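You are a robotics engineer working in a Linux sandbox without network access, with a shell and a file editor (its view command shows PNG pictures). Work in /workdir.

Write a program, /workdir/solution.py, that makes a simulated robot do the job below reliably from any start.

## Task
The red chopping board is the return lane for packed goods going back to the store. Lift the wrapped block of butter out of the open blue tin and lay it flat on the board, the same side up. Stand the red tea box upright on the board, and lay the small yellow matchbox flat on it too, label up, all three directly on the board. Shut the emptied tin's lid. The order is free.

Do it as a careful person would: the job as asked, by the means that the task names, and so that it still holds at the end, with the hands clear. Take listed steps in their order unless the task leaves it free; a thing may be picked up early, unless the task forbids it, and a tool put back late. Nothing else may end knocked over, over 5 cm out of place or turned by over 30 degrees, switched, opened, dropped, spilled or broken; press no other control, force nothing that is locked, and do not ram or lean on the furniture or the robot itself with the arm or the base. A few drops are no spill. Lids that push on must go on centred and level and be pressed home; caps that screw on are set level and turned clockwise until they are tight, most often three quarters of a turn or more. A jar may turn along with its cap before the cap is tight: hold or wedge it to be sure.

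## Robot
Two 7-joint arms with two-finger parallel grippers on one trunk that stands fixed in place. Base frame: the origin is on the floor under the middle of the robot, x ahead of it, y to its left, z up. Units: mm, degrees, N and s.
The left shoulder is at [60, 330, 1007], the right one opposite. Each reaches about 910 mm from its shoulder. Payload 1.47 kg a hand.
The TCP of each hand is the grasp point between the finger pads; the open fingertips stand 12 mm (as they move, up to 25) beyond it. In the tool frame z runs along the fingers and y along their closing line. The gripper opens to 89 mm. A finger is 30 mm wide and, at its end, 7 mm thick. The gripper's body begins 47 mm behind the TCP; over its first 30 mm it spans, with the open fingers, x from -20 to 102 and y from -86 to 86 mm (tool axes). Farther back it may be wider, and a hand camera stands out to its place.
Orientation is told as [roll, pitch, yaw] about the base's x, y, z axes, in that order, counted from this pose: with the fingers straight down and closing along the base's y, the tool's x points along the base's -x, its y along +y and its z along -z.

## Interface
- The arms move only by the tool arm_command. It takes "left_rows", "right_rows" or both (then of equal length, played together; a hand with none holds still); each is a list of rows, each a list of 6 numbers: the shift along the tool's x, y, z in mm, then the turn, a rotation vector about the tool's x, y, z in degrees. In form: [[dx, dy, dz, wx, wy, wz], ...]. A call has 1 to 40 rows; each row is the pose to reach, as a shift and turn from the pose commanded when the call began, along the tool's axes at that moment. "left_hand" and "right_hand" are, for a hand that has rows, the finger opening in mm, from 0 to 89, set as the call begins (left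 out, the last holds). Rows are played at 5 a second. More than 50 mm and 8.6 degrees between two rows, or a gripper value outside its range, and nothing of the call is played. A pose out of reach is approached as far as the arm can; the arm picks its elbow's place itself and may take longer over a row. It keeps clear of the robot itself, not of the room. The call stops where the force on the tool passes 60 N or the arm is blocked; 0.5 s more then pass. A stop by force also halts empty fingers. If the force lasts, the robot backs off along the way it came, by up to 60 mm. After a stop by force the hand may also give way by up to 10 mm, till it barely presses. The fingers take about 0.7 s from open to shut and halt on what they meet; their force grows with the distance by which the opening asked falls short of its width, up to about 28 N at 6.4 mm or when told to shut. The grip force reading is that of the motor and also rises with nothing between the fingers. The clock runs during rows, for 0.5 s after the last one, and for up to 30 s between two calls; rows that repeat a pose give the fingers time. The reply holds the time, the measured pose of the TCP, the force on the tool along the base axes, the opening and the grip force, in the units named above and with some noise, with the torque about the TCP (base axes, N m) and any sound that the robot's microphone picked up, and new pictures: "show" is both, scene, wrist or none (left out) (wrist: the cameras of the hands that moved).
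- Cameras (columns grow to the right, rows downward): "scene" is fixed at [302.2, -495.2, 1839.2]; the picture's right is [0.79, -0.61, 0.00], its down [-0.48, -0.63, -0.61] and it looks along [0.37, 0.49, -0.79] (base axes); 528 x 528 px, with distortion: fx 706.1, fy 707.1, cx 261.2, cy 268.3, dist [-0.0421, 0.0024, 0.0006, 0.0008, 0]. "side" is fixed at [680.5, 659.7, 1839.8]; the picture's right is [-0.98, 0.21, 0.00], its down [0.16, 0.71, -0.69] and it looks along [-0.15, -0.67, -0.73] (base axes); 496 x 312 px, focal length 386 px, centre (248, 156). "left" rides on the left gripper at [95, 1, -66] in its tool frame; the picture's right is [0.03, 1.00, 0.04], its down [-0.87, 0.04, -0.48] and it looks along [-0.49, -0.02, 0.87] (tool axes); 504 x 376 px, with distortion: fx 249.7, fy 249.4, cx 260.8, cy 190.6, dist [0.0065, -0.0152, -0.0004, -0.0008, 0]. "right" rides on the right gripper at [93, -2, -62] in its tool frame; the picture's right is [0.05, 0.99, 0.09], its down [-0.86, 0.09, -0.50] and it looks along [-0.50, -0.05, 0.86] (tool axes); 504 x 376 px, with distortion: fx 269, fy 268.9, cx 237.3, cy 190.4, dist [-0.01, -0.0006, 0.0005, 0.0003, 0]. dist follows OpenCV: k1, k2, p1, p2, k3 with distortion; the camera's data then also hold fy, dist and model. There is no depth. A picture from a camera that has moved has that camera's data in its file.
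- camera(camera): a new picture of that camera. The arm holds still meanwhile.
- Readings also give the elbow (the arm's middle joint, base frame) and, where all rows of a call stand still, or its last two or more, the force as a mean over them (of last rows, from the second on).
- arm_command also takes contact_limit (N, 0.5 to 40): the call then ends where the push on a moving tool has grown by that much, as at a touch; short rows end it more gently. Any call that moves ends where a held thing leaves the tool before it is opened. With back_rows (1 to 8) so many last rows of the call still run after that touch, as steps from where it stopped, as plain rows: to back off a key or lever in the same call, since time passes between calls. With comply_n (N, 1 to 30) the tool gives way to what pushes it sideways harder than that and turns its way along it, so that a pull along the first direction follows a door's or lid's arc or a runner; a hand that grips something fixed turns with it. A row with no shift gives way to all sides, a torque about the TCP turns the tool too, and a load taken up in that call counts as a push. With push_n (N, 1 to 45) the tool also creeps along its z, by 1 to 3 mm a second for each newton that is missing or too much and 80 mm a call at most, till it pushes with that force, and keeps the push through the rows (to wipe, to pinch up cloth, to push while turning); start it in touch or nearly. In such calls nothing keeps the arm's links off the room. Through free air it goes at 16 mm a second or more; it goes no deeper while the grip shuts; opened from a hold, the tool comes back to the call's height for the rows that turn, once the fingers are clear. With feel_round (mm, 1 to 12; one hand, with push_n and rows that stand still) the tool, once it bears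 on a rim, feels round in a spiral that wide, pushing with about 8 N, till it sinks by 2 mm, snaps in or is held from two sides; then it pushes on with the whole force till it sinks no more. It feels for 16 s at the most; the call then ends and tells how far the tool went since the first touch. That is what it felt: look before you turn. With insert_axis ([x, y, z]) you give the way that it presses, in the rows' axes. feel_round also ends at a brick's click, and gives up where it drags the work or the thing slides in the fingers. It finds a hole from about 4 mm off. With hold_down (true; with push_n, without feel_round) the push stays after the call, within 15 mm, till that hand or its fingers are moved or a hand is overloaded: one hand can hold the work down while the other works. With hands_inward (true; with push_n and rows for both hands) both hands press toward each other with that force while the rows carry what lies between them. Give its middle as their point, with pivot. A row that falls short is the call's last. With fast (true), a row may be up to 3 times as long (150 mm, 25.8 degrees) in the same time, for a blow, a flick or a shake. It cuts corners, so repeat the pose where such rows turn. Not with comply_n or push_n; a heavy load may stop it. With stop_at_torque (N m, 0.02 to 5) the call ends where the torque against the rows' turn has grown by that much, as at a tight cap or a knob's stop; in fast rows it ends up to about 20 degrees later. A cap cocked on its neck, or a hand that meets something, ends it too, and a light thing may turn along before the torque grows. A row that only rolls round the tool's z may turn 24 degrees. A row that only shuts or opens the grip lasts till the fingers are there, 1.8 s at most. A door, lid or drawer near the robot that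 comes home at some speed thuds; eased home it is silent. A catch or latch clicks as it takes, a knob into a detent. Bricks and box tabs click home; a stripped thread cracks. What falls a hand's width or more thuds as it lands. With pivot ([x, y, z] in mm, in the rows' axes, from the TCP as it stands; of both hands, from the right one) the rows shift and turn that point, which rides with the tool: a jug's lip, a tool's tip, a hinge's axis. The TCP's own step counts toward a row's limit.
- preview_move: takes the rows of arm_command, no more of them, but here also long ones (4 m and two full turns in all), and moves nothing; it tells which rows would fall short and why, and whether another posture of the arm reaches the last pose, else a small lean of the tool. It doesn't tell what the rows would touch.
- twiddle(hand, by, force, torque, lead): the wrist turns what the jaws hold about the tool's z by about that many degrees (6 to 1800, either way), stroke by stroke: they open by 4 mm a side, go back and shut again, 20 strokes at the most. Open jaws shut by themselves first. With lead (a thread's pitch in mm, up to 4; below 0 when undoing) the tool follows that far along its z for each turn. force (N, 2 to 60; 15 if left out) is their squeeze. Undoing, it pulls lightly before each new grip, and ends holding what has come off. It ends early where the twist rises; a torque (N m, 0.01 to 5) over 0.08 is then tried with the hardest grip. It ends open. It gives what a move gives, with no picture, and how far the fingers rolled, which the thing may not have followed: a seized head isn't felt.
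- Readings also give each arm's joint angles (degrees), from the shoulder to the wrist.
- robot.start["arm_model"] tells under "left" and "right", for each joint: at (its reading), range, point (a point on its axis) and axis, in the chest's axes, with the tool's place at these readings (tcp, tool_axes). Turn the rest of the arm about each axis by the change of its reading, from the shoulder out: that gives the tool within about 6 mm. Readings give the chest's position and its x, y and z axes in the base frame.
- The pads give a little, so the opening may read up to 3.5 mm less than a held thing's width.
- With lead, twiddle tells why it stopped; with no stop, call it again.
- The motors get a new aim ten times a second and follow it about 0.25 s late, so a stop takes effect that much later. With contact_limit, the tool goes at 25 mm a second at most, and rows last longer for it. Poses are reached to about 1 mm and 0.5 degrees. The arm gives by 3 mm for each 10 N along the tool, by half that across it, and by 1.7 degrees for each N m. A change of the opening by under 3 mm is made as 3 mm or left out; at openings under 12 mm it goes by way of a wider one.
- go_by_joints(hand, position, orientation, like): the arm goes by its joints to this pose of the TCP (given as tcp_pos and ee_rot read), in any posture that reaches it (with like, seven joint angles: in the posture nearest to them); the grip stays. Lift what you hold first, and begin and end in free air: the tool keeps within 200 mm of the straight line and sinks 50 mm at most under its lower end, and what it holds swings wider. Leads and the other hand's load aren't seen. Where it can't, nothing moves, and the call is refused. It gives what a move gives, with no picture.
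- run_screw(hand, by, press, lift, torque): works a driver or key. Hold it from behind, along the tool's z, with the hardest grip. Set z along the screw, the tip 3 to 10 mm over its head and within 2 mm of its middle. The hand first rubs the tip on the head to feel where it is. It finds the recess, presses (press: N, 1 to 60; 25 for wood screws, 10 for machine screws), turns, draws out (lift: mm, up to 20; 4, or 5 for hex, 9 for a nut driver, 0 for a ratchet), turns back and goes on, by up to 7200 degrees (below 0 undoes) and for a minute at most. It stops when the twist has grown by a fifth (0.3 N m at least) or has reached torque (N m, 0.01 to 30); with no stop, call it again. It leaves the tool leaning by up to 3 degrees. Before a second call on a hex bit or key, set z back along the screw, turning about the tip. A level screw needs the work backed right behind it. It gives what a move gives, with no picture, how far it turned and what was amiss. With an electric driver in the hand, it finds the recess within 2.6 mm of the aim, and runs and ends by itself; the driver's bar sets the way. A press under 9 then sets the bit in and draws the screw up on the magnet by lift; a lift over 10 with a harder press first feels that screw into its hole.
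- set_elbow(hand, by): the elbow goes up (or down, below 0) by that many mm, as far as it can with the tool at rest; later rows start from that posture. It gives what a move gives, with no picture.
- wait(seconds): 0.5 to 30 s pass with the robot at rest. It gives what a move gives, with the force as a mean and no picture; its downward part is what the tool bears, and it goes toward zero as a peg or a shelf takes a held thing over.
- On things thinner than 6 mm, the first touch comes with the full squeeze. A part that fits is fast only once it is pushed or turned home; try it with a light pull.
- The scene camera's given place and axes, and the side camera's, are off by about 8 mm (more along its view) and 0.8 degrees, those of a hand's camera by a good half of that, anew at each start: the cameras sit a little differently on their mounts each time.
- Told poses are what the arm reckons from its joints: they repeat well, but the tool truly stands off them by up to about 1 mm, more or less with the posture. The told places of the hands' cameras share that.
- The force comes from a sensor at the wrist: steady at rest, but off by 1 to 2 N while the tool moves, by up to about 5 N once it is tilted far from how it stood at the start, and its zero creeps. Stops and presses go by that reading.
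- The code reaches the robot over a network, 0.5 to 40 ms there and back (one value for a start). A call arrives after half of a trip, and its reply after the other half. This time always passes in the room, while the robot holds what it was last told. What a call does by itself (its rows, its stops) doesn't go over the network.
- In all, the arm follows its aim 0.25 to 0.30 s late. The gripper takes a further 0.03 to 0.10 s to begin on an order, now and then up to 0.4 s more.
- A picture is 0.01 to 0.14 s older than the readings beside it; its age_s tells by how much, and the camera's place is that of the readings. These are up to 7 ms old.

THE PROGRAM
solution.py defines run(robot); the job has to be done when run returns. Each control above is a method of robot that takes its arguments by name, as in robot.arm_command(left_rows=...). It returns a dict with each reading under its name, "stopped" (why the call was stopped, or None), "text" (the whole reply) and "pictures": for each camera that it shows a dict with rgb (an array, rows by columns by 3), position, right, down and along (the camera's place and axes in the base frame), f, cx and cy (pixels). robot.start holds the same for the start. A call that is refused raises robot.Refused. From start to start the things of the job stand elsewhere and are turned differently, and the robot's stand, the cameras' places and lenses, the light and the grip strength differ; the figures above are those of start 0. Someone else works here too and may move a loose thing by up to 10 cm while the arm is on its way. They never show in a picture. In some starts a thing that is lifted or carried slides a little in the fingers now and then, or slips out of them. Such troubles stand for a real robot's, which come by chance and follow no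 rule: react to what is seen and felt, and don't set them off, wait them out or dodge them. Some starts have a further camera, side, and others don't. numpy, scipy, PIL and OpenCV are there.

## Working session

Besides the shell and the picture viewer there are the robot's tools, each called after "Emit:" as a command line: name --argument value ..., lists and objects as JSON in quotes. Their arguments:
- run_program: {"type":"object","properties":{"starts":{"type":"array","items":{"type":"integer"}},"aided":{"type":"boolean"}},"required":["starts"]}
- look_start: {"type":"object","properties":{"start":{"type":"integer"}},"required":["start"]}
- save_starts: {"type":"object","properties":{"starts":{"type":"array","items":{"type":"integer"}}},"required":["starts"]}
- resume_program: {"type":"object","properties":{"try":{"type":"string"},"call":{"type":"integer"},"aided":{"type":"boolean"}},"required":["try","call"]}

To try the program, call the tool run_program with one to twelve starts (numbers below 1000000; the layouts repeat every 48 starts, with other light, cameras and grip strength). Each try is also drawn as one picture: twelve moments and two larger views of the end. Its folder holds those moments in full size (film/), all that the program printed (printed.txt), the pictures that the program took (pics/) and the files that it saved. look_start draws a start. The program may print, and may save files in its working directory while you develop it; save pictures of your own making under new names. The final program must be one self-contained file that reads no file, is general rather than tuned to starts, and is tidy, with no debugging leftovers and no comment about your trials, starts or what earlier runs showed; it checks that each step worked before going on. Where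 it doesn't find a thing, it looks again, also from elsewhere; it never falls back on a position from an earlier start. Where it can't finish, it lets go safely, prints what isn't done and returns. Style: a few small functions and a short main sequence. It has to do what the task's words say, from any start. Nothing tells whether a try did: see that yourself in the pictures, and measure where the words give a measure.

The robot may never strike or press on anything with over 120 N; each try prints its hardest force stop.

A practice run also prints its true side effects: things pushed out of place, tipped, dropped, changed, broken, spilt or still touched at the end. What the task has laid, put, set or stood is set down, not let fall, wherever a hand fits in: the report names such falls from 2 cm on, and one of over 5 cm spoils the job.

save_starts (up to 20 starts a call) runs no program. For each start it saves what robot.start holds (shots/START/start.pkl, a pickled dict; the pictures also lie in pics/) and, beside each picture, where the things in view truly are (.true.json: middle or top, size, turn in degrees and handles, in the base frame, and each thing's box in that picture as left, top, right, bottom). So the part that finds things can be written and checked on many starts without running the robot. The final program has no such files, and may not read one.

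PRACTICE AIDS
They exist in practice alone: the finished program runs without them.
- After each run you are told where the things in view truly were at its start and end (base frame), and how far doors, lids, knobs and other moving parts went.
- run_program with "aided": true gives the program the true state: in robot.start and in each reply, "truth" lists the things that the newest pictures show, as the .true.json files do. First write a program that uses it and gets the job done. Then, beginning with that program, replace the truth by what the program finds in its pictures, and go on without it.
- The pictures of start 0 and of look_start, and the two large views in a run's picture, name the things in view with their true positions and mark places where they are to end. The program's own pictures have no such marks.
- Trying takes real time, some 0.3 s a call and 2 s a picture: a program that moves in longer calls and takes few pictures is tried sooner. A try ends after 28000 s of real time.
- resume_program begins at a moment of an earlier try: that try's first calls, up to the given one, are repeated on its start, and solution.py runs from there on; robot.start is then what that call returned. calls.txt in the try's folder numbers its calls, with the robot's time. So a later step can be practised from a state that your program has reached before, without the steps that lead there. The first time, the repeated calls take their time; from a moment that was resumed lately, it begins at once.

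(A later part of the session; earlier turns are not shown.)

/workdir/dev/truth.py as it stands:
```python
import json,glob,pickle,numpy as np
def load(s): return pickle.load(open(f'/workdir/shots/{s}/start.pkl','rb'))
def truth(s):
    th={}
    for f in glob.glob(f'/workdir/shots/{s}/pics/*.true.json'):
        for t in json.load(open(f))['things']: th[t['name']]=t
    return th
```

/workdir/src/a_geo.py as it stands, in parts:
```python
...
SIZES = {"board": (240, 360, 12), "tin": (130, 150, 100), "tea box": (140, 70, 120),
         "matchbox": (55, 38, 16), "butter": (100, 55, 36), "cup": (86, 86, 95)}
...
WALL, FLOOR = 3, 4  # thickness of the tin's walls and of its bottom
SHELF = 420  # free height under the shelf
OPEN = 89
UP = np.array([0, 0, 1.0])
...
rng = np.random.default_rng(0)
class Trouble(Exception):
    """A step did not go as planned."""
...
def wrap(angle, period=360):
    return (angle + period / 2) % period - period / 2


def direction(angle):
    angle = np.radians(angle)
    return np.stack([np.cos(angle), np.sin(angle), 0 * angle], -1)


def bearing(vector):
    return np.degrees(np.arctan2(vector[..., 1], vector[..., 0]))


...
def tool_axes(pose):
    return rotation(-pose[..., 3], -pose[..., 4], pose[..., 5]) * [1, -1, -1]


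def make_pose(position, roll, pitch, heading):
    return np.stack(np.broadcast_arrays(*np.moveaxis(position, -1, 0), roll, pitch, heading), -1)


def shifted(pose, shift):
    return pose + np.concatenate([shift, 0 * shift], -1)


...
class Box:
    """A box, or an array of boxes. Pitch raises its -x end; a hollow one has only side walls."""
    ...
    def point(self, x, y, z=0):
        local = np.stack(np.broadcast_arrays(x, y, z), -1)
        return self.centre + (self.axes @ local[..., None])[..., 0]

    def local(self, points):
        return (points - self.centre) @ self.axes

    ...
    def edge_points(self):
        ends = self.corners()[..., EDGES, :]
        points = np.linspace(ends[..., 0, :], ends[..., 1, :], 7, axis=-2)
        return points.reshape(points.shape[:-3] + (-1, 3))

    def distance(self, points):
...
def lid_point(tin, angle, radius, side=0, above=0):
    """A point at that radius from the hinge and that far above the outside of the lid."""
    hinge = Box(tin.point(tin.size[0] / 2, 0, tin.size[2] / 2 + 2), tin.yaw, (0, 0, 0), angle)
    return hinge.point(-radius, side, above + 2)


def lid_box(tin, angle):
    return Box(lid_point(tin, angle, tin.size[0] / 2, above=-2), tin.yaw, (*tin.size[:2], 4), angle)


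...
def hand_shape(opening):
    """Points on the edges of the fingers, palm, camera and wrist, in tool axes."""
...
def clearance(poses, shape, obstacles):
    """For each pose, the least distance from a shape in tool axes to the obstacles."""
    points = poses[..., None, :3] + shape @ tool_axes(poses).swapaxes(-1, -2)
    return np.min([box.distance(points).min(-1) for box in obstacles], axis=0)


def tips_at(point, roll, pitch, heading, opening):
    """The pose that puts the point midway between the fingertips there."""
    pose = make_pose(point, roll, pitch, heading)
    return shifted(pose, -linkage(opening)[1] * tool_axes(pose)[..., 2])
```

```bash
cd /workdir/src; rm d_push.py; cat > c_arm.py <<'E'
# ---------------------------------------------------------------- arms

def steps(way, speed=35):
    """Poses, one for each row, along a list of waypoints. Going down is slow, to keep any knock soft."""
    poses = []
    for a, b in zip(way, way[1:]):
        count = max(np.linalg.norm((b - a)[:3]) / speed, (a[2] - b[2]) / 9, np.abs(b - a)[3:].sum() / 7)
        poses.extend(np.linspace(a, b, int(count) + 2)[1:])
    return np.array(poses)


class Arm:
    def __init__(self, world, name):
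        self.world, self.robot, self.name = world, world.robot, name
        self.side = 1 if name == "left" else -1
        self.shoulder = np.array([60, 330 * self.side, 1007])
        self.opening = OPEN
        self.load = None  # points on the held thing, in tool axes
        self.camera_shift = np.zeros(3)

    def read(self, key):
        return np.array(self.world.readings[f"{self.name}_{key}"])

    @property
    def pose(self):
        """The measured pose, its heading counted the way the last joint is wound."""
        pose = np.r_[self.read("tcp_pos"), self.read("ee_rot") + [0, 0, 180]]
        wound = bearing(self.wrist(pose)) + self.side * self.read("joint angles")[6]
        pose[5] = wound + wrap(pose[5] - wound)
        return pose

    def wrist(self, poses):
        return poses[..., :3] - 247 * tool_axes(poses)[..., 2] - self.shoulder

    def unwound(self, poses):
        """The same poses with the heading that keeps the last joint within its range."""
        outward = bearing(self.wrist(poses))
        return np.concatenate([poses[..., :5], (outward + wrap(poses[..., 5] - outward))[..., None]], -1)

    def slack(self, poses):
        """How far (mm or degrees) the poses lie within the arm's limits."""
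        wrist = self.wrist(poses)
        along = (wrist * tool_axes(poses)[..., 2]).sum(-1)
        across = np.sqrt((wrist ** 2).sum(-1) - along ** 2) - 76
        return np.min([642 - np.hypot(along, across), np.hypot(wrist[..., 0], wrist[..., 1]) - 150,
                       178 - abs(poses[..., 5] - bearing(wrist))], axis=0)

    def command(self, poses, **options):
        here = self.pose
        axes = tool_axes(here)
        turns = Rotation.from_matrix(axes.T @ tool_axes(poses)).as_rotvec(degrees=True)
        options[f"{self.name}_rows"] = np.c_[(poses[:, :3] - here[:3]) @ axes, turns].tolist()
        self.world.readings = self.robot.arm_command(**options)
        return self.world.readings["stopped"]

    def move(self, *way, speed=35, **options):
        """Goes through the waypoints, and raises Trouble if the hand does not get there."""
        here = self.pose
        way = np.array(way) + [0, 0, 0, 0, 0, 360 * np.round((here[5] - way[0][5]) / 360) * options.pop("near", True)]
        poses = steps([here, *way], speed)
        for first in range(0, len(poses), 24):
            part = poses[first:first + 24]
            stopped = self.command(part, **options)
            miss = self.pose - part[-1]
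            if stopped or np.linalg.norm(miss[:3]) > 10 or abs(wrap(miss[3:])).max() > 5:
                raise Trouble(stopped or f"the {self.name} hand did not reach its pose")

    def feel(self, goal, limit=3, speed=5):
        """Goes straight to the goal but stops at a touch. Returns the distance that was left."""
        for _ in range(6):
            here = self.pose
            poses = steps([here, np.r_[goal[:5], here[5] + wrap(goal[5] - here[5])]], speed)
            stopped = self.command(poses[:40], contact_limit=limit)
            went = np.linalg.norm((self.pose - here)[:3])
            if stopped and went < 1.5 or not stopped and len(poses) <= 40:
                break
        return np.linalg.norm((self.pose - goal)[:3])

    def grip(self, opening):
        self.opening = opening
        self.command(np.array([self.pose] * 5), **{f"{self.name}_hand": opening})
        return self.read("grip_width")

    def rise(self, height, speed=15):
        self.move(shifted(self.pose, UP * height), speed=speed)

    def travel(self, goal, obstacles, low=False):
        """Goes to the goal by the shortest of many ways that is in reach and clear of the obstacles."""
        start, goal = self.pose, self.unwound(goal)
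        shape = hand_shape(self.opening)
        if self.load is not None:
            shape = np.r_[shape, self.load]
        ends = np.array([start, goal])
        room = min(20, clearance(ends, shape, obstacles).min() - 1)
        slack = min(0, self.slack(ends).min() - 1)
        spread = np.linspace(0, 1, 600)[:, None, None]
        vias = start + (goal - start) * (np.array([[0], [1]]) + spread * rng.uniform(0, 0.5, (600, 2, 1)) * [[1], [-1]])
        vias += spread * rng.uniform([-220, -180, 0, 0, 0, 0], [60, 180, 260, 0, 0, 0], (600, 2, 6))
        if not low and np.linalg.norm((goal - start)[:2]) > 120:
            vias[..., 2] = np.maximum(vias[..., 2], self.world.counter + 200)
        ways = [np.array([start, *pair, goal]) for pair in vias]
        for way in sorted(ways, key=lambda way: np.linalg.norm(np.diff(way[:, :3], axis=0), axis=1).sum()):
            poses = steps(way, 15)
            if self.slack(poses).min() > slack and clearance(poses, shape, obstacles).min() > room:
                return self.move(*way[1:], speed=20 if low else 35, near=False)
        raise Trouble(f"no clear way for the {self.name} hand")

    def park_pose(self):
        return np.array([330, 300 * self.side, 1230, 0, 40, -10 * self.side], float)

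    def reset(self):
        """Goes to the park pose through free air, and into a posture with the elbow up."""
        pose = self.park_pose()
        self.world.readings = self.robot.go_by_joints(
            hand=self.name, position=pose[:3].tolist(), orientation=[pose[3], pose[4], wrap(pose[5] + 180)],
            like=[0, -25, 0, 95, 0, 80, 0])

    def park(self):
        self.travel(self.park_pose(), self.world.obstacles())
        self.reset()
        if self.opening != OPEN:
            self.grip(OPEN)

    def look(self):
        return View(self.robot.camera(camera=self.name)["pictures"][self.name], self)


def approach(arm, grasps, opening, obstacles, margin, cost=0):
    """Of candidate ways (an array of ways by poses), the cheapest that is in reach and clear."""
    ways = grasps + (arm.unwound(grasps[:, :1]) - grasps[:, :1])
    slack = arm.slack(ways).min(1)
    for index in np.argsort(cost - np.minimum(slack, 30)):
        if slack[index] > 0 and clearance(steps(ways[index][[0, *range(len(ways[index]))]], 10), hand_shape(opening), obstacles).min() > margin:
            return ways[index]
    raise Trouble(f"the {arm.name} hand has no room or reach")

E
cat > e_tin.py <<'E'
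# ---------------------------------------------------------------- the tin

def grid(*values):
    return np.array(list(product(*values)), float).T


def with_hover(poses, height):
    return np.stack([shifted(poses, UP * height), poses], 1)


def inspect_tin(world, arm):
    """Looks straight down into the tin, and updates the tin, its lid and the butter."""
    for _ in range(3):
        tin = world.things["tin"]
        arm.travel(make_pose(tin.point(-70, 0, 120), 0, 30, tin.yaw), world.obstacles())
        if arm.opening != OPEN:
            arm.grip(OPEN)
        world.update("tin", [arm.look()])
        if np.linalg.norm(world.things["tin"].centre - tin.centre) < 25:
            return world.things["tin"]
    raise Trouble("the tin does not stay in its place")


def pull_tin(world, arm):
    """Pinches a side wall and draws the tin out from under the shelf, into reach of an upright hand."""
    tin = inspect_tin(world, arm)
    length = max(70, np.linalg.norm((tin.centre - arm.shoulder)[:2]) - 610)
    side, x, pitch, turn = grid((-1, 1), (-25, -10, 5), (25, 35, 45), (0, -15, 15, -30, 30))
    pinch = make_pose(tin.point(x, side * (tin.size[1] - WALL) / 2, tin.size[2] / 2 - 3), 0, pitch, tin.yaw)
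    pull = -length * direction(tin.yaw + turn)
    moved = Box(tin.centre + pull + UP * 3, tin.yaw, tin.size)
    room = np.min([box.distance(moved.edge_points()).min(1) for box in world.obstacles("counter", "tin", "lid", "butter")], 0)
    ways = with_hover(pinch, 55)
    way = approach(arm, ways, 30, world.obstacles(), 4, abs(turn) / 3 + abs(x + 10) / 5 - 5 * np.minimum(room, 15))
    pull = pull[np.argmin(np.abs(ways[:, 1, :5] - way[1, :5]).sum(1) + abs(turn) / 3e3 - 5e-3 * np.minimum(room, 15))]
    arm.travel(way[0], world.obstacles())
    arm.grip(30)
    if arm.feel(way[1]) > 4:
        raise Trouble("the hand did not get over the tin's wall")
    arm.grip(0)
    arm.move(shifted(arm.pose, pull), speed=8)
    arm.grip(30)
    arm.rise(55)
    for name in ("tin", "lid", "butter"):
        world.things[name].centre = world.things[name].centre + pull


def sweep_lid(world, arm, angles, radius, above):
    """Leads the outer fingertip of a hand that leans over the tin along the lid's arc."""
    tin = world.things["tin"]
    side = np.sign(wrap(bearing(tin.centre - arm.shoulder) - tin.yaw)) or 1
    tips = np.array([lid_point(tin, *place[:2], 35 * side, place[2]) for place in zip(angles, radius, above)])
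    poses = tips_at(tips, 35 * side, 0, tin.yaw + 90 * side, 60)
    poses = shifted(poses, -30 * side * tool_axes(poses)[..., 1])
    arm.travel(shifted(poses[0], -50 * tool_axes(poses[0])[:, 2]), world.obstacles())
    arm.grip(60)
    if arm.feel(poses[0]) > 5:
        raise Trouble("the hand met the edge of the lid")
    arm.move(*poses[1:], speed=8)


def open_lid(world, arm):
    angle = world.things["lid"].pitch
    sweep_lid(world, arm, (angle, 101), (105, 105), (-25, -10))
    world.things["lid"] = lid_box(world.things["tin"], 101)
    arm.move(shifted(arm.pose, -40 * direction(world.things["tin"].yaw)))

E
cat > /workdir/dev/aid.py <<'E'

# ======== practice aid: truth instead of vision, logging
import pickle
np.set_printoptions(precision=1,suppress=True,linewidth=200)
class Spy:
    def __init__(s,robot): s.r=robot; s.start=robot.start; s.Refused=robot.Refused; s.K={}; s.log=[]; s.note(robot.start,'start'); s.last=robot.start
    def note(s,r,n):
        for t in r.get('truth',[]) or []: s.K[t['name']]=t
        for c,p in (r.get('pictures') or {}).items(): s.log.append((n,c,p,r.get('truth'),{k:v for k,v in getattr(s,'last',r).items() if k.startswith(('left_','right_'))}))
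        if r.get('heard'): print('   heard',r['heard'])
    def __getattr__(s,n):
        def f(**kw):
            r=getattr(s.r,n)(**kw); s.note(r,n)
            if 'left_tcp_pos' in r: s.last=r
            return r
        return f
    def fresh(s):
        r=s.r.camera(camera='scene')
        for t in r.get('truth',[]) or []: s.K[t['name']]=t
    def box(s,name):
        if name in('tin','lid'):
            L=s.K['pantry tin lid']; yaw=float(bearing(np.array(L['axis']))-90); tin=Box(np.array(L['pivot'])-65*direction(yaw)-52*UP,yaw,SIZES['tin'],hollow=True)
            return tin if name=='tin' else lid_box(tin,L['now'])
        t=s.K.get({'board':'chopping board','cup':'mate cup'}.get(name,name))
        if t is None: return None
        return Box(np.array(t['centre'],float),wrap(t['yaw'],180),SIZES[name])
    def rel(s,tag=''):
        tin,b=s.box('tin'),s.box('butter')
        print(tag,'butter',tin.local(b.centre)[:2],'%.0f'%wrap(b.yaw-tin.yaw,180),'tin',tin.centre[:2],'%.0f'%tin.yaw,'lid %.0f'%s.box('lid').pitch)
E
cat > /workdir/dev/e8.py <<'E'
class View:
    def __init__(s,*a): pass
class World:
    def __init__(s,robot):
        s.robot=robot; s.readings=robot.start; s.things={n:robot.box(n) for n in ('board','tin','lid','butter','tea box','matchbox')}; s.counter=s.things['board'].centre[2]-6
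    def update(s,name,views):
        if name=='tin':
            for n in ('tin','lid','butter'): s.things[n]=s.robot.box(n)
        else: s.things[name]=s.robot.box(name)
    def obstacles(s,*without):
        b=s.things['board']
        all_=dict(s.things,counter=Box(UP*(s.counter-500),0,(4000,4000,1000)),shelf=Box(b.point(260,0,SHELF+294),b.yaw,(600,1400,600)))
        return [v for k,v in all_.items() if k not in without]
def drag(w,arm,N):
    tin,b=w.things['tin'],w.things['butter']; psi=wrap(b.yaw-tin.yaw,180); turn=np.copysign(40,psi)-psi
    h,al=grid(range(0,360,10),(0,))
    a=tips_at(b.point(al,0,18),0,0,h,30); e=tips_at(np.r_[tin.centre[:2],b.top]+0*a[:,:3],0,0,h+turn,30)
    ways=np.stack([shifted(a,UP*85),a,e,shifted(e,UP*85)],1)
    way=approach(arm,ways,30,w.obstacles('butter'),3,abs(np.sin(np.radians(h-b.yaw)))*-5)
    arm.travel(way[0],w.obstacles()); arm.grip(30)
    left=arm.feel(shifted(way[1],-UP*6),limit=2.5); z=arm.pose[2]; arm.command(np.array([arm.pose]*3)); f0=arm.read('mean force')
    arm.command(np.array([arm.pose]*4),push_n=N); f1=arm.read('mean force')
    P=np.linspace(way[1],way[2],37)[1:]; P[:,2]=arm.pose[2]; ph=np.linspace(0,6*np.pi,37)[1:]; r=4*np.sin(ph/6)**.5 if 0 else 4*np.minimum(1,3*np.abs(np.sin(ph/6)))
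    P[:,0]+=r*np.cos(ph); P[:,1]+=r*np.sin(ph)
    st=arm.command(P,push_n=N); print('  left %.1f'%left,f0,f1,arm.read('ft_force'),'dz %.1f'%(arm.pose[2]-z),'turn %.0f'%turn,st)
    arm.rise(85)
def run(robot):
    robot=Spy(robot); w=World(robot); arms=[Arm(w,'left'),Arm(w,'right')]
    for a in arms: a.reset()
    print([a.read('joint angles') for a in arms])
    arm=min(arms,key=lambda a:np.linalg.norm(w.things['tin'].centre-a.shoulder))
    robot.rel('start')
    tea=w.things['tea box']
    if tea.distance(w.things['tin'].point(-160,np.array([-60,0,60]))).min()>25: pull_tin(w,arm)
    inspect_tin(w,arm); robot.fresh(); w.update('tin',0); robot.rel('pulled')
    if w.things['lid'].pitch<96: open_lid(w,arm); robot.fresh(); w.update('tin',0); robot.rel('opened')
    for N in (7,7):
        drag(w,arm,N); inspect_tin(w,arm); robot.fresh(); w.update('tin',0); robot.rel('dragged')
E
cd /workdir; cat src/a_geo.py src/c_arm.py src/e_tin.py dev/aid.py dev/e8.py > solution.py; python3 -c "import ast;ast.parse(open('solution.py').read())"
```

```text
(no output)
```

Emit:
run_program --starts '[10,11]' --aided true

```text
start 10: the program crashed; ended at 0 s after 0 calls; force stops 0; side effects: none; picture: runs/013_start10/film.png
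truly, at the start (base frame, mm): butter middle [698.0, -264.0, 928.0], turned 166.0 degrees; chopping board middle [774.0, 4.0, 912.0], turned 170.0 degrees; tea box middle [544.0, 78.0, 966.0], turned -165.0 degrees; matchbox middle [553.0, 208.0, 914.0], turned 144.0 degrees; pantry tin lid middle [776.0, -289.0, 1072.0], turned to 100.2 degrees (shut 0.0, open 105.0)
truly, at the end (base frame, mm): butter middle [698.0, -264.0, 928.0], turned 166.0 degrees; chopping board middle [774.0, 4.0, 912.0], turned 170.0 degrees; tea box middle [544.0, 78.0, 966.0], turned -165.0 degrees; matchbox middle [553.0, 208.0, 914.0], turned 144.0 degrees; pantry tin lid middle [776.0, -289.0, 1072.0], turned to 100.2 degrees (shut 0.0, open 105.0)
truly, parts that move: pantry tin lid turns from 0 (shut) to 105 (open) degrees: 100.2 at the start, 100.2 to 100.2 on the way, 100.2 at the end
Traceback (most recent call last):
  File "solution.py", line 418, in run
    robot=Spy(robot); w=World(robot); arms=[Arm(w,'left'),Arm(w,'right')]
  File "solution.py", line 367, in __init__
    def __init__(s,robot): s.r=robot; s.start=robot.start; s.Refused=robot.Refused; s.K={}; s.log=[]; s.note(robot.start,'start'); s.last=robot.start
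                                                                                                      ~~~~~~^^^^^^^^^^^^^^^^^^^^^
  File "solution.py", line 370, in note
    for c,p in (r.get('pictures') or {}).items(): s.log.append((n,c,p,r.get('truth'),{k:v for k,v in getattr(s,'last',r).items() if k.startswith(('left_','right_'))}))
                                                                                                     ^^^^^^^^^^^^^^^^^^^^^^^^^
AttributeError: 'function' object has no attribute 'items'

start 11: the program crashed; ended at 0 s after 0 calls; force stops 0; side effects: none; picture: runs/013_start11/film.png
truly, at the start (base frame, mm): butter middle [717.0, -239.0, 918.0], turned -110.0 degrees; chopping board middle [818.0, 81.0, 902.0], turned 173.0 degrees; tea box middle [573.0, 65.0, 956.0], turned 86.0 degrees; matchbox middle [562.0, 355.0, 904.0], turned -165.0 degrees; pantry tin lid middle [797.0, -248.0, 1064.0], turned to 87.4 degrees (shut 0.0, open 105.0)
truly, at the end (base frame, mm): butter middle [717.0, -239.0, 918.0], turned -110.0 degrees; chopping board middle [818.0, 81.0, 902.0], turned 173.0 degrees; tea box middle [573.0, 65.0, 956.0], turned 86.0 degrees; matchbox middle [562.0, 355.0, 904.0], turned -165.0 degrees; pantry tin lid middle [797.0, -248.0, 1064.0], turned to 87.4 degrees (shut 0.0, open 105.0)
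truly, parts that move: pantry tin lid turns from 0 (shut) to 105 (open) degrees: 87.4 at the start, 87.4 to 87.4 on the way, 87.4 at the end
Traceback (most recent call last):
  File "solution.py", line 418, in run
    robot=Spy(robot); w=World(robot); arms=[Arm(w,'left'),Arm(w,'right')]
  File "solution.py", line 367, in __init__
    def __init__(s,robot): s.r=robot; s.start=robot.start; s.Refused=robot.Refused; s.K={}; s.log=[]; s.note(robot.start,'start'); s.last=robot.start
                                                                                                      ~~~~~~^^^^^^^^^^^^^^^^^^^^^
  File "solution.py", line 370, in note
    for c,p in (r.get('pictures') or {}).items(): s.log.append((n,c,p,r.get('truth'),{k:v for k,v in getattr(s,'last',r).items() if k.startswith(('left_','right_'))}))
                                                                                                     ^^^^^^^^^^^^^^^^^^^^^^^^^
AttributeError: 'function' object has no attribute 'items'
```

```bash
cd /workdir; sed -i "s/s.log=\[\]; s.note(robot.start,'start'); s.last=robot.start/s.log=[]; s.last=robot.start; s.note(robot.start,'start')/; s/getattr(s,'last',r).items()/s.last.items()/" dev/aid.py; cat src/a_geo.py src/c_arm.py src/e_tin.py dev/aid.py dev/e8.py > solution.py
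```

```text
(no output)
```

Emit:
run_program --starts '[10,11]' --aided true

```text
start 10: the program crashed; ended at 19 s after 5 calls; force stops 0; side effects: none; picture: runs/014_start10/film.png
truly, at the start (base frame, mm): butter middle [698.0, -264.0, 928.0], turned 166.0 degrees; chopping board middle [774.0, 4.0, 912.0], turned 170.0 degrees; tea box middle [544.0, 78.0, 966.0], turned -165.0 degrees; matchbox middle [553.0, 208.0, 914.0], turned 144.0 degrees; pantry tin lid middle [776.0, -289.0, 1072.0], turned to 100.2 degrees (shut 0.0, open 105.0)
truly, at the end (base frame, mm): butter middle [698.0, -264.0, 928.0], turned 166.0 degrees; chopping board middle [774.0, 4.0, 912.0], turned 170.0 degrees; tea box middle [544.0, 78.0, 966.0], turned -165.0 degrees; matchbox middle [553.0, 208.0, 914.0], turned 144.0 degrees; pantry tin lid middle [776.0, -289.0, 1072.0], turned to 100.2 degrees (shut 0.0, open 105.0); pantry tin middle [698.0, -278.0, 956.0], turned -98.0 degrees; thermos flask middle [862.0, -416.0, 1043.0], turned 140.0 degrees; lid middle [862.0, -416.0, 1188.0], turned 140.0 degrees; lid middle [873.0, -559.0, 1030.0], turned -79.0 degrees; storage jar middle [873.0, -559.0, 970.0], turned -79.0 degrees; straw tin middle [979.0, -314.0, 1006.0], turned 162.0 degrees; glass bowl middle [958.0, -163.0, 956.0], turned -115.0 degrees; lid middle [718.0, -710.0, 1050.0], turned -104.0 degrees; storage jar middle [718.0, -710.0, 980.0], turned -104.0 degrees; matchbox tray middle [553.0, 208.0, 911.0], slid to 0.0 (shut 0.0, open 38.0); highball middle [797.0, -373.0, 1438.0], turned -104.0 degrees
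truly, parts that move: pantry tin lid turns from 0 (shut) to 105 (open) degrees: 100.2 at the start, 100.2 to 100.2 on the way, 100.2 at the end; matchbox tray slides from 0 (shut) to 38 (open) mm: 0 at the start, 0 to 0 on the way, 0 at the end
[array([ -42.5,  -37.9,   12.3,  107.5, -146.8,  -78.2,  141.6]), array([ -45.8,  -38.6,   13.1,  107.9, -144.9,  -79.2,  139.8])]
start butter [-1.4 14.5] -7 tin [ 697.6 -278.5] -7 lid 100
Traceback (most recent call last):
  File "solution.py", line 424, in run
    if tea.distance(w.things['tin'].point(-160,np.array([-60,0,60]))).min()>25: pull_tin(w,arm)
                                                                                ~~~~~~~~^^^^^^^
  File "solution.py", line 330, in pull_tin
    arm.travel(way[0], world.obstacles())
    ~~~~~~~~~~^^^^^^^^^^^^^^^^^^^^^^^^^^^
  File "solution.py", line 263, in travel
    return self.move(*way[1:], speed=20 if low else 35, near=False)
           ~~~~~~~~~^^^^^^^^^^^^^^^^^^^^^^^^^^^^^^^^^^^^^^^^^^^^^^^
  File "solution.py", line 224, in move
    raise Trouble(stopped or f"the {self.name} hand did not reach its pose")
<run_path>.Trouble: the right hand did not reach its pose

start 11: the program crashed; ended at 18 s after 3 calls; force stops 0; side effects: none; picture: runs/014_start11/film.png
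truly, at the start (base frame, mm): butter middle [717.0, -239.0, 918.0], turned -110.0 degrees; chopping board middle [818.0, 81.0, 902.0], turned 173.0 degrees; tea box middle [573.0, 65.0, 956.0], turned 86.0 degrees; matchbox middle [562.0, 355.0, 904.0], turned -165.0 degrees; pantry tin lid middle [797.0, -248.0, 1064.0], turned to 87.4 degrees (shut 0.0, open 105.0)
truly, at the end (base frame, mm): 
truly, parts that move: pantry tin lid turns from 0 (shut) to 105 (open) degrees: 87.4 at the start, 87.4 to 87.4 on the way, 87.4 at the end; matchbox tray slides from 0 (shut) to 38 (open) mm: 0 at the start, 0 to 0 on the way, 0 at the end
[array([ -41.7,  -37.9,   12.1,  107.5, -147.3,  -77.8,  142.2]), array([ -38.9,  -37.5,   11.5,  107.1, -149.3,  -77.1,  144.2])]
start butter [-16.3  -7.2] 82 tin [ 734.4 -235.4] -12 lid 87
Traceback (most recent call last):
  File "solution.py", line 424, in run
    if tea.distance(w.things['tin'].point(-160,np.array([-60,0,60]))).min()>25: pull_tin(w,arm)
                                                                                ~~~~~~~~^^^^^^^
  File "solution.py", line 320, in pull_tin
    tin = inspect_tin(world, arm)
  File "solution.py", line 309, in inspect_tin
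    arm.travel(make_pose(tin.point(-70, 0, 120), 0, 30, tin.yaw), world.obstacles())
    ~~~~~~~~~~^^^^^^^^^^^^^^^^^^^^^^^^^^^^^^^^^^^^^^^^^^^^^^^^^^^^^^^^^^^^^^^^^^^^^^
  File "solution.py", line 263, in travel
    return self.move(*way[1:], speed=20 if low else 35, near=False)
           ~~~~~~~~~^^^^^^^^^^^^^^^^^^^^^^^^^^^^^^^^^^^^^^^^^^^^^^^
  File "solution.py", line 224, in move
    raise Trouble(stopped or f"the {self.name} hand did not reach its pose")
<run_path>.Trouble: the right hand did not reach its pose
```

```bash
cd /workdir; python3 - <<'E'
import sys; sys.path.insert(0,'dev')
from truth import *
np.set_printoptions(precision=0,suppress=True,linewidth=200)
for s in range(36):
    r=load(s); print(s,*[str(np.array(r[h+k])) for h in ('left','right') for k in ('_tcp_pos','_joint angles')], round(r['left_ee_rot'][2]),round(r['right_ee_rot'][2]))
E
```

```text
0 [ 307.   90. 1253.] [  39.  -15.    4.   84.    1.  111. -137.] [ 330. -211. 1253.] [  72.  -29.  -27.   90.  -14.  115. -138.] 0 0
1 [ 214.  238. 1328.] [  53.  -30.   -8.   78.   -6.  132. -138.] [ 327. -330. 1229.] [  67.  -42.  -30.   99.  -23.  118. -148.] 0 0
2 [ 242.  307. 1304.] [  68.  -40.  -19.   84.  -17.  133. -138.] [ 320.   17. 1247.] [  49.    3.    4.   66.   -0.  111. -127.] 0 0
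3 [ 459.   57. 1247.] [  20.   17.   22.   47.   -7.  116. -142.] [ 275. -165. 1312.] [  50.  -19.   -7.   74.   -3.  124. -139.] 0 0
4 [ 359.  156. 1255.] [  41.  -14.   -8.   82.   -2.  112. -148.] [ 351. -176. 1256.] [  69.  -20.  -27.   85.  -10.  113. -141.] 0 0
5 [ 302.  108. 1293.] [  35.  -12.    6.   72.    1.  119. -139.] [ 341. -192. 1242.] [  71.  -26.  -28.   91.  -13.  112. -139.] 0 0
6 [ 216.  326. 1313.] [-60. -41.  16.  83.  16. 136. 143.] [ 327. -330. 1230.] [  60.  -40.  -28.   99.  -20.  116. -151.] 0 0
7 [ 320.  -13. 1248.] [  46.    2.    7.   66.   -0.  111. -127.] [ 261. -382. 1248.] [-61. -43.  18. 100.  14. 120. 140.] 0 0
8 [ 356.  163. 1251.] [  71.  -19.  -29.   85.  -10.  112. -140.] [ 283. -149. 1290.] [  53.  -20.   -9.   80.   -4.  120. -137.] 0 0
9 [ 367.  137. 1251.] [  39.  -12.   -6.   81.   -1.  110. -147.] [ 318. -229. 1250.] [  76.  -34.  -28.   93.  -17.  117. -136.] 0 0
10 [ 316.   52. 1290.] [  39.   -2.    8.   63.    0.  119. -133.] [ 314. -235. 1280.] [  77.  -31.  -29.   84.  -17.  122. -137.] 0 0
11 [ 364.  144. 1247.] [  62.  -15.  -23.   83.   -6.  110. -142.] [ 364. -144. 1247.] [  65.  -15.  -25.   83.   -7.  110. -142.] 0 0
12 [ 289.  138. 1295.] [  46.  -17.   -4.   77.   -1.  120. -138.] [ 285. -519. 1257.] [-50. -23.   6.  90.   3. 113. 137.] 0 0
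13 [ 306.   96. 1257.] [  39.  -15.    3.   83.    1.  112. -137.] [ 321. -225. 1258.] [  75.  -32.  -28.   90.  -16.  117. -136.] 0 0
14 [ 320.  -19. 1256.] [  48.    5.    6.   62.   -0.  114. -126.] [ 298. -353. 1296.] [-72. -35.  27.  82.  20. 128. 144.] 0 0
15 [ 306.   93. 1271.] [  40.  -13.    3.   78.    1.  115. -137.] [ 300. -114. 1294.] [  36.  -13.    4.   73.    1.  120. -139.] 0 0
16 [ 365.  141. 1249.] [  55.  -13.  -18.   82.   -4.  110. -144.] [ 368. -133. 1249.] [  58.  -12.  -20.   81.   -4.  110. -143.] 0 0
17 [ 300.  112. 1256.] [  42.  -18.    0.   86.    0.  112. -138.] [ 273. -168. 1322.] [  48.  -17.   -7.   70.   -2.  127. -140.] 0 0
18 [ 358.  158. 1242.] [  42.  -16.   -9.   86.   -2.  110. -147.] [ 330. -211. 1268.] [  75.  -27.  -29.   86.  -14.  118. -138.] 0 0
19 [ 320.  -21. 1250.] [  49.    4.    5.   63.   -0.  112. -126.] [ 182. -264. 1335.] [  53.  -34.   -7.   77.   -6.  137. -137.] 0 0
20 [ 309.   84. 1259.] [  39.  -13.    4.   80.    1.  112. -136.] [ 352. -171. 1260.] [  71.  -20.  -29.   83.  -10.  114. -140.] 0 0
21 [ 301.  110. 1254.] [  42.  -18.    1.   86.    0.  112. -138.] [ 363. -147. 1254.] [  58.  -14.  -20.   81.   -5.  112. -144.] 0 0
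22 [ 359.  157. 1249.] [  73.  -18.  -30.   84.  -10.  111. -140.] [ 352. -172. 1249.] [  76.  -22.  -31.   86.  -12.  112. -138.] 0 0
23 [ 356.  162. 1257.] [  74.  -18.  -31.   83.  -10.  113. -140.] [ 282. -153. 1282.] [  52.  -22.   -8.   83.   -3.  118. -137.] 0 0
24 [ 302.  108. 1280.] [  41.  -14.    1.   77.    0.  117. -138.] [ 343. -189. 1256.] [  75.  -24.  -30.   86.  -13.  114. -138.] 0 0
25 [ 370.  130. 1251.] [  42.  -10.   -8.   80.   -2.  111. -146.] [ 326. -217. 1251.] [  72.  -30.  -27.   91.  -15.  115. -138.] 0 0
26 [ 312.   71. 1243.] [  39.  -13.    5.   83.    1.  109. -135.] [ 255. -194. 1320.] [  61.  -24.  -13.   75.   -7.  128. -135.] 0 0
27 [ 349.  178. 1259.] [  55.  -18.  -18.   84.   -6.  113. -145.] [ 307.  -90. 1260.] [  39.  -14.    4.   81.    1.  112. -137.] 0 0
28 [ 308.   85. 1250.] [  41.  -14.    3.   84.    1.  111. -136.] [ 285. -145. 1312.] [  32.  -15.    5.   71.    2.  124. -142.] 0 0
29 [ 306.   92. 1255.] [  38.  -15.    4.   83.    1.  112. -137.] [ 330. -211. 1255.] [  73.  -28.  -28.   89.  -14.  116. -138.] 0 0
30 [ 305.   98. 1250.] [  39.  -16.    3.   85.    1.  111. -138.] [ 258. -190. 1335.] [  56.  -20.  -12.   69.   -5.  130. -138.] 0 0
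31 [ 318.  -41. 1250.] [  52.    8.    4.   59.   -1.  113. -124.] [ 267. -378. 1302.] [-63. -34.  20.  83.  14. 128. 142.] 0 0
32 [ 340.  195. 1244.] [  71.  -26.  -27.   91.  -13.  112. -139.] [ 307.  -92. 1279.] [  37.  -12.    5.   75.    1.  116. -137.] 0 0
33 [ 344.  188. 1270.] [  77.  -22.  -32.   82.  -13.  117. -139.] [ 362. -151. 1249.] [  66.  -16.  -26.   83.   -7.  111. -142.] 0 0
34 [ 359.  158. 1252.] [  75.  -18.  -32.   83.  -10.  112. -139.] [ 367. -138. 1253.] [  55.  -12.  -18.   80.   -4.  111. -144.] 0 0
35 [ 349.  178. 1253.] [  86.  -25.  -36.   86.  -16.  114. -134.] [ 298. -116. 1303.] [  37.  -12.    4.   70.    1.  122. -139.] 0 0
```

```bash
cd /workdir; python3 - <<'E'
import re
s=open('src/c_arm.py').read()
a=s.index('    def park_pose'); b=s.index('    def look(self)')
s=s[:a]+'''    def park(self):
        self.travel(np.array([430, 350 * self.side, 1215, 0, 45, -15 * self.side]), self.world.obstacles())
        if self.opening != OPEN:
            self.grip(OPEN)

    def body(self):
        """A box round the hand, for the other arm to keep clear of."""
        pose = self.pose
        return Box(pose[:3] + tool_axes(pose) @ [25, 0, -135], pose[5], (170, 180, 330), -pose[4])

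'''+s[b:]
s=s.replace("        ends = np.array([start, goal])\n","        obstacles = obstacles + [arm.body() for arm in self.world.arms if arm is not self]\n        ends = np.array([start, goal])\n")
open('src/c_arm.py','w').write(s)
s=open('dev/e8.py').read()
s=s.replace("arms=[Arm(w,'left'),Arm(w,'right')]","arms=w.arms=[Arm(w,'left'),Arm(w,'right')]").replace("a.reset()","a.park()")
open('dev/e8.py','w').write(s)
E
cat src/a_geo.py src/c_arm.py src/e_tin.py dev/aid.py dev/e8.py > solution.py
```

```text
(no output)
```

Emit:
run_program --starts '[10,11]' --aided true

```text
start 10: the program ran to its end; ended at 101 s after 43 calls; force stops 0; side effects: biscuit tin was pushed out of place; butter was dragged, not carried; picture: runs/015_start10/film.png
truly, at the start (base frame, mm): butter middle [698.0, -264.0, 928.0], turned 166.0 degrees; chopping board middle [774.0, 4.0, 912.0], turned 170.0 degrees; tea box middle [544.0, 78.0, 966.0], turned -165.0 degrees; matchbox middle [553.0, 208.0, 914.0], turned 144.0 degrees; pantry tin lid middle [776.0, -289.0, 1072.0], turned to 100.2 degrees (shut 0.0, open 105.0)
truly, at the end (base frame, mm): butter middle [629.0, -268.0, 928.0], turned 133.0 degrees; chopping board middle [774.0, 4.0, 912.0], turned 170.0 degrees; tea box middle [544.0, 78.0, 966.0], turned -165.0 degrees; matchbox middle [553.0, 208.0, 914.0], turned 144.0 degrees; pantry tin lid middle [709.0, -279.0, 1072.0], turned to 100.6 degrees (shut 0.0, open 105.0); pantry tin middle [630.0, -267.0, 956.0], turned -98.0 degrees; thermos flask middle [862.0, -416.0, 1043.0], turned 140.0 degrees; matchbox tray middle [553.0, 208.0, 911.0], slid to 0.0 (shut 0.0, open 38.0); lid middle [862.0, -416.0, 1188.0], turned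 140.0 degrees; mate cup middle [675.0, 332.0, 953.0], turned -131.0 degrees; kettle lid middle [689.0, 631.0, 1056.0], turned -149.0 degrees; gas cooker oven knob middle [487.0, 530.0, 840.0], turned to 0.0 degrees (shut 0.0, open 210.0); glass bowl middle [958.0, -163.0, 956.0], turned -115.0 degrees; straw tin middle [979.0, -314.0, 1006.0], turned 162.0 degrees; lid middle [873.0, -559.0, 1030.0], turned -79.0 degrees; stove kettle middle [680.0, 656.0, 1025.0], turned -69.0 degrees
truly, parts that move: pantry tin lid turns from 0 (shut) to 105 (open) degrees: 100.2 at the start, 100.2 to 100.6 on the way, 100.6 at the end; matchbox tray slides from 0 (shut) to 38 (open) mm: 0 at the start, 0 to 0 on the way, 0 at the end; gas cooker oven knob turns from 0 (shut) to 210 (open) degrees: 0 at the start, 0 to 0 on the way, 0 at the end
[array([-11.2, -48.1,  -1.1, 133.7,  22.1,  55.1, -33.6]), array([  9.8, -50.5, -13.1, 134.7,   2.9,  51.6, -18.5])]
start butter [-1.4 14.5] -7 tin [ 697.6 -278.5] -7 lid 100
pulled butter [-3.8 17.2] -6 tin [ 627.6 -267.5] -7 lid 100
  left 5.4 [-0.1  0.6  0.8] [-1.1  0.1  5. ] [ 0.6 -0.1  6.2] dz -1.1 turn -34 None
dragged butter [-0.9  1.8] -34 tin [ 629.6 -267.9] -8 lid 100
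  left 5.4 [0.2 0.4 0. ] [-0.9  0.   4.9] [ 0.9 -1.1  7.1] dz -1.2 turn -6 None
dragged butter [-0.6 -0.2] -39 tin [ 629.6 -267.9] -8 lid 101

start 11: the program ran to its end; ended at 119 s after 51 calls; force stops 0; side effects: butter was dragged, not carried; picture: runs/015_start11/film.png
truly, at the start (base frame, mm): butter middle [717.0, -239.0, 918.0], turned -110.0 degrees; chopping board middle [818.0, 81.0, 902.0], turned 173.0 degrees; tea box middle [573.0, 65.0, 956.0], turned 86.0 degrees; matchbox middle [562.0, 355.0, 904.0], turned -165.0 degrees; pantry tin lid middle [797.0, -248.0, 1064.0], turned to 87.4 degrees (shut 0.0, open 105.0)
truly, at the end (base frame, mm): butter middle [682.0, -216.0, 918.0], turned -129.0 degrees; chopping board middle [818.0, 81.0, 902.0], turned 173.0 degrees; tea box middle [573.0, 65.0, 956.0], turned 86.0 degrees; matchbox middle [562.0, 355.0, 904.0], turned -165.0 degrees; pantry tin lid middle [768.0, -260.0, 1062.0], turned to 100.7 degrees (shut 0.0, open 105.0); pantry tin middle [700.0, -219.0, 946.0], turned -121.0 degrees; matchbox tray middle [562.0, 355.0, 902.0], slid to 0.0 (shut 0.0, open 38.0); thermos flask middle [948.0, -295.0, 1034.0], turned -135.0 degrees; mate cup middle [683.0, 408.0, 944.0], turned -136.0 degrees; glass bowl middle [1010.0, -68.0, 947.0], turned -110.0 degrees; straw tin middle [1055.0, -256.0, 996.0], turned -150.0 degrees
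truly, parts that move: pantry tin lid turns from 0 (shut) to 105 (open) degrees: 87.4 at the start, 87.3 to 100.7 on the way, 100.7 at the end; matchbox tray slides from 0 (shut) to 38 (open) mm: 0 at the start, 0 to 0 on the way, 0 at the end
[array([  4.8, -49.6, -10.3, 134.6,   8.1,  51.9, -22.4]), array([  5.9, -49.9, -10.9, 134.6,   6.7,  51.8, -21.5])]
start butter [-16.3  -7.2] 82 tin [ 734.4 -235.4] -12 lid 87
pulled butter [-17.5  -6.4] 82 tin [ 664.4 -220.4] -12 lid 87
opened butter [-17.5  -6.4] 82 tin [ 664.4 -220.4] -12 lid 87
  left 6.4 [-0.5 -0.1  1. ] [-0.9  0.2  4.9] [-0.5 -1.7  7.8] dz -0.9 turn -42 None
dragged butter [-17.6  -6.7] 82 tin [ 682.8 -220.4] -22 lid 100
  left 6.3 [-0.4  0.1  0.8] [-1.1 -0.1  4.5] [-0.5 -1.1  7.2] dz -1.0 turn -42 None
dragged butter [-17.4  -7.1] 82 tin [ 700.6 -219.1] -31 lid 101
```

```bash
cd /workdir; python3 - <<'E'
s=open('dev/aid.py').read()
s=s.replace("""        r=s.r.camera(camera='scene')
        for t in r.get('truth',[]) or []: s.K[t['name']]=t
""","""        for c in ('scene','side','right','left'):
            tr=s.r.camera(camera=c).get('truth',[]) or []
            for t in tr: s.K[t['name']]=t
            if {'butter','pantry tin lid'}<={t['name'] for t in tr}: return
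        print('stale')
""")
open('dev/aid.py','w').write(s)
s=open('dev/e8.py').read()
s=s[:s.index('def drag')]+'''
def drag(w,arm,N,share,twist,wig,W=40):
    tin,b=w.things['tin'],w.things['butter']; psi=wrap(b.yaw-tin.yaw,180); turn=(np.copysign(40,psi)-psi)*twist
    if twist==.5: turn=np.copysign(20,turn)
    h,al=grid(range(0,360,10),(0,))
    goal=b.centre+(tin.centre-b.centre)*share
    if share==.5: goal=b.centre+(tin.centre-b.centre)/np.hypot(*(tin.centre-b.centre)[:2]+.01)*10
    a=tips_at(b.point(al,0,18),0,0,h,W); e=tips_at(np.r_[goal[:2],b.top]+0*a[:,:3],0,0,h+turn,W)
    ways=np.stack([shifted(a,UP*85),a,e,shifted(e,UP*85)],1)
    way=approach(arm,ways,W,w.obstacles('butter'),2.5,abs(np.sin(np.radians(h-b.yaw)))*-5)
    arm.travel(way[0],w.obstacles()); arm.grip(W)
    left=arm.feel(shifted(way[1],-UP*6),limit=2.5)
    arm.command(np.array([arm.pose]*4),push_n=N)
    n=36 if wig else 12
    P=np.linspace(way[1],way[2],n+1)[1:]; P[:,2]=arm.pose[2]; ph=np.linspace(0,6*np.pi,n+1)[1:]; r=wig*np.minimum(1,3*np.abs(np.sin(ph/6)))
    P[:,0]+=r*np.cos(ph); P[:,1]+=r*np.sin(ph)
    st=arm.command(P,push_n=N); F=arm.read('ft_force'); T=arm.read('wrist_torque')[2]
    arm.rise(85); w.robot.fresh(); w.update('tin',0); t2,b2=w.things['tin'],w.things['butter']
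    print('asked %.0fmm %.0fdeg: rel %.0fmm %.0fdeg tin %.0fmm %.0fdeg F %.1f/%.1f T %.2f'%(np.hypot(*(goal-b.centre)[:2]),turn,np.hypot(*(t2.local(b2.centre)-tin.local(b.centre))[:2]),wrap(b2.yaw-t2.yaw-psi,180),np.hypot(*(t2.centre-tin.centre)[:2]),t2.yaw-tin.yaw,np.hypot(*F[:2]),F[2],T),st or '')
def lift(w,arm):
    tin,b=w.things['tin'],w.things['butter']
    al,ac,t,fl=grid((-8,-4,0,4,8),(-3,0,3),(-12,-6,0,6,12),(0,180))
    P=tips_at(b.point(al,ac,18-14),0,0,b.yaw+fl+t,70)
    way=approach(arm,with_hover(P,85),70,w.obstacles(),2.5,abs(al)+abs(ac)+abs(t)/3)
    arm.travel(way[0],w.obstacles()); arm.grip(70); left=arm.feel(way[1]); print('left %.1f'%left,arm.grip(49),arm.read('gripper_force'))
    arm.rise(125); p=arm.pose; p[:2]+=(direction(tin.yaw+90)*200-direction(tin.yaw)*60)[:2]
    if w.things['tea box'].distance(p[:3]-UP*100)<110: p=arm.pose; p[:2]+=(direction(tin.yaw-90)*180-direction(tin.yaw)*40)[:2]
    arm.move(p,speed=20); arm.feel(shifted(p,-UP*140)); arm.grip(70); arm.rise(100)
def run(robot):
    robot=Spy(robot); w=World(robot); arms=w.arms=[Arm(w,'left'),Arm(w,'right')]
    for a in arms: a.park()
    arm=min(arms,key=lambda a:np.linalg.norm(w.things['tin'].centre-a.shoulder))
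    tea=w.things['tea box']
    try:
        if tea.distance(w.things['tin'].point(-160,np.array([-60,0,60]))).min()>25: pull_tin(w,arm)
        robot.fresh(); w.update('tin',0); robot.rel('pulled')
        if w.things['lid'].pitch<96: open_lid(w,arm); robot.fresh(); w.update('tin',0)
        drag(w,arm,7,.5,0,0); drag(w,arm,10,0,.5,0); drag(w,arm,7,1,1,4); robot.rel('end')
        lift(w,arm)
    except Trouble as e: print('trouble',e)
'''
open('dev/e8.py','w').write(s)
E
cat src/a_geo.py src/c_arm.py src/e_tin.py dev/aid.py dev/e8.py > solution.py
```

```text
(no output)
```

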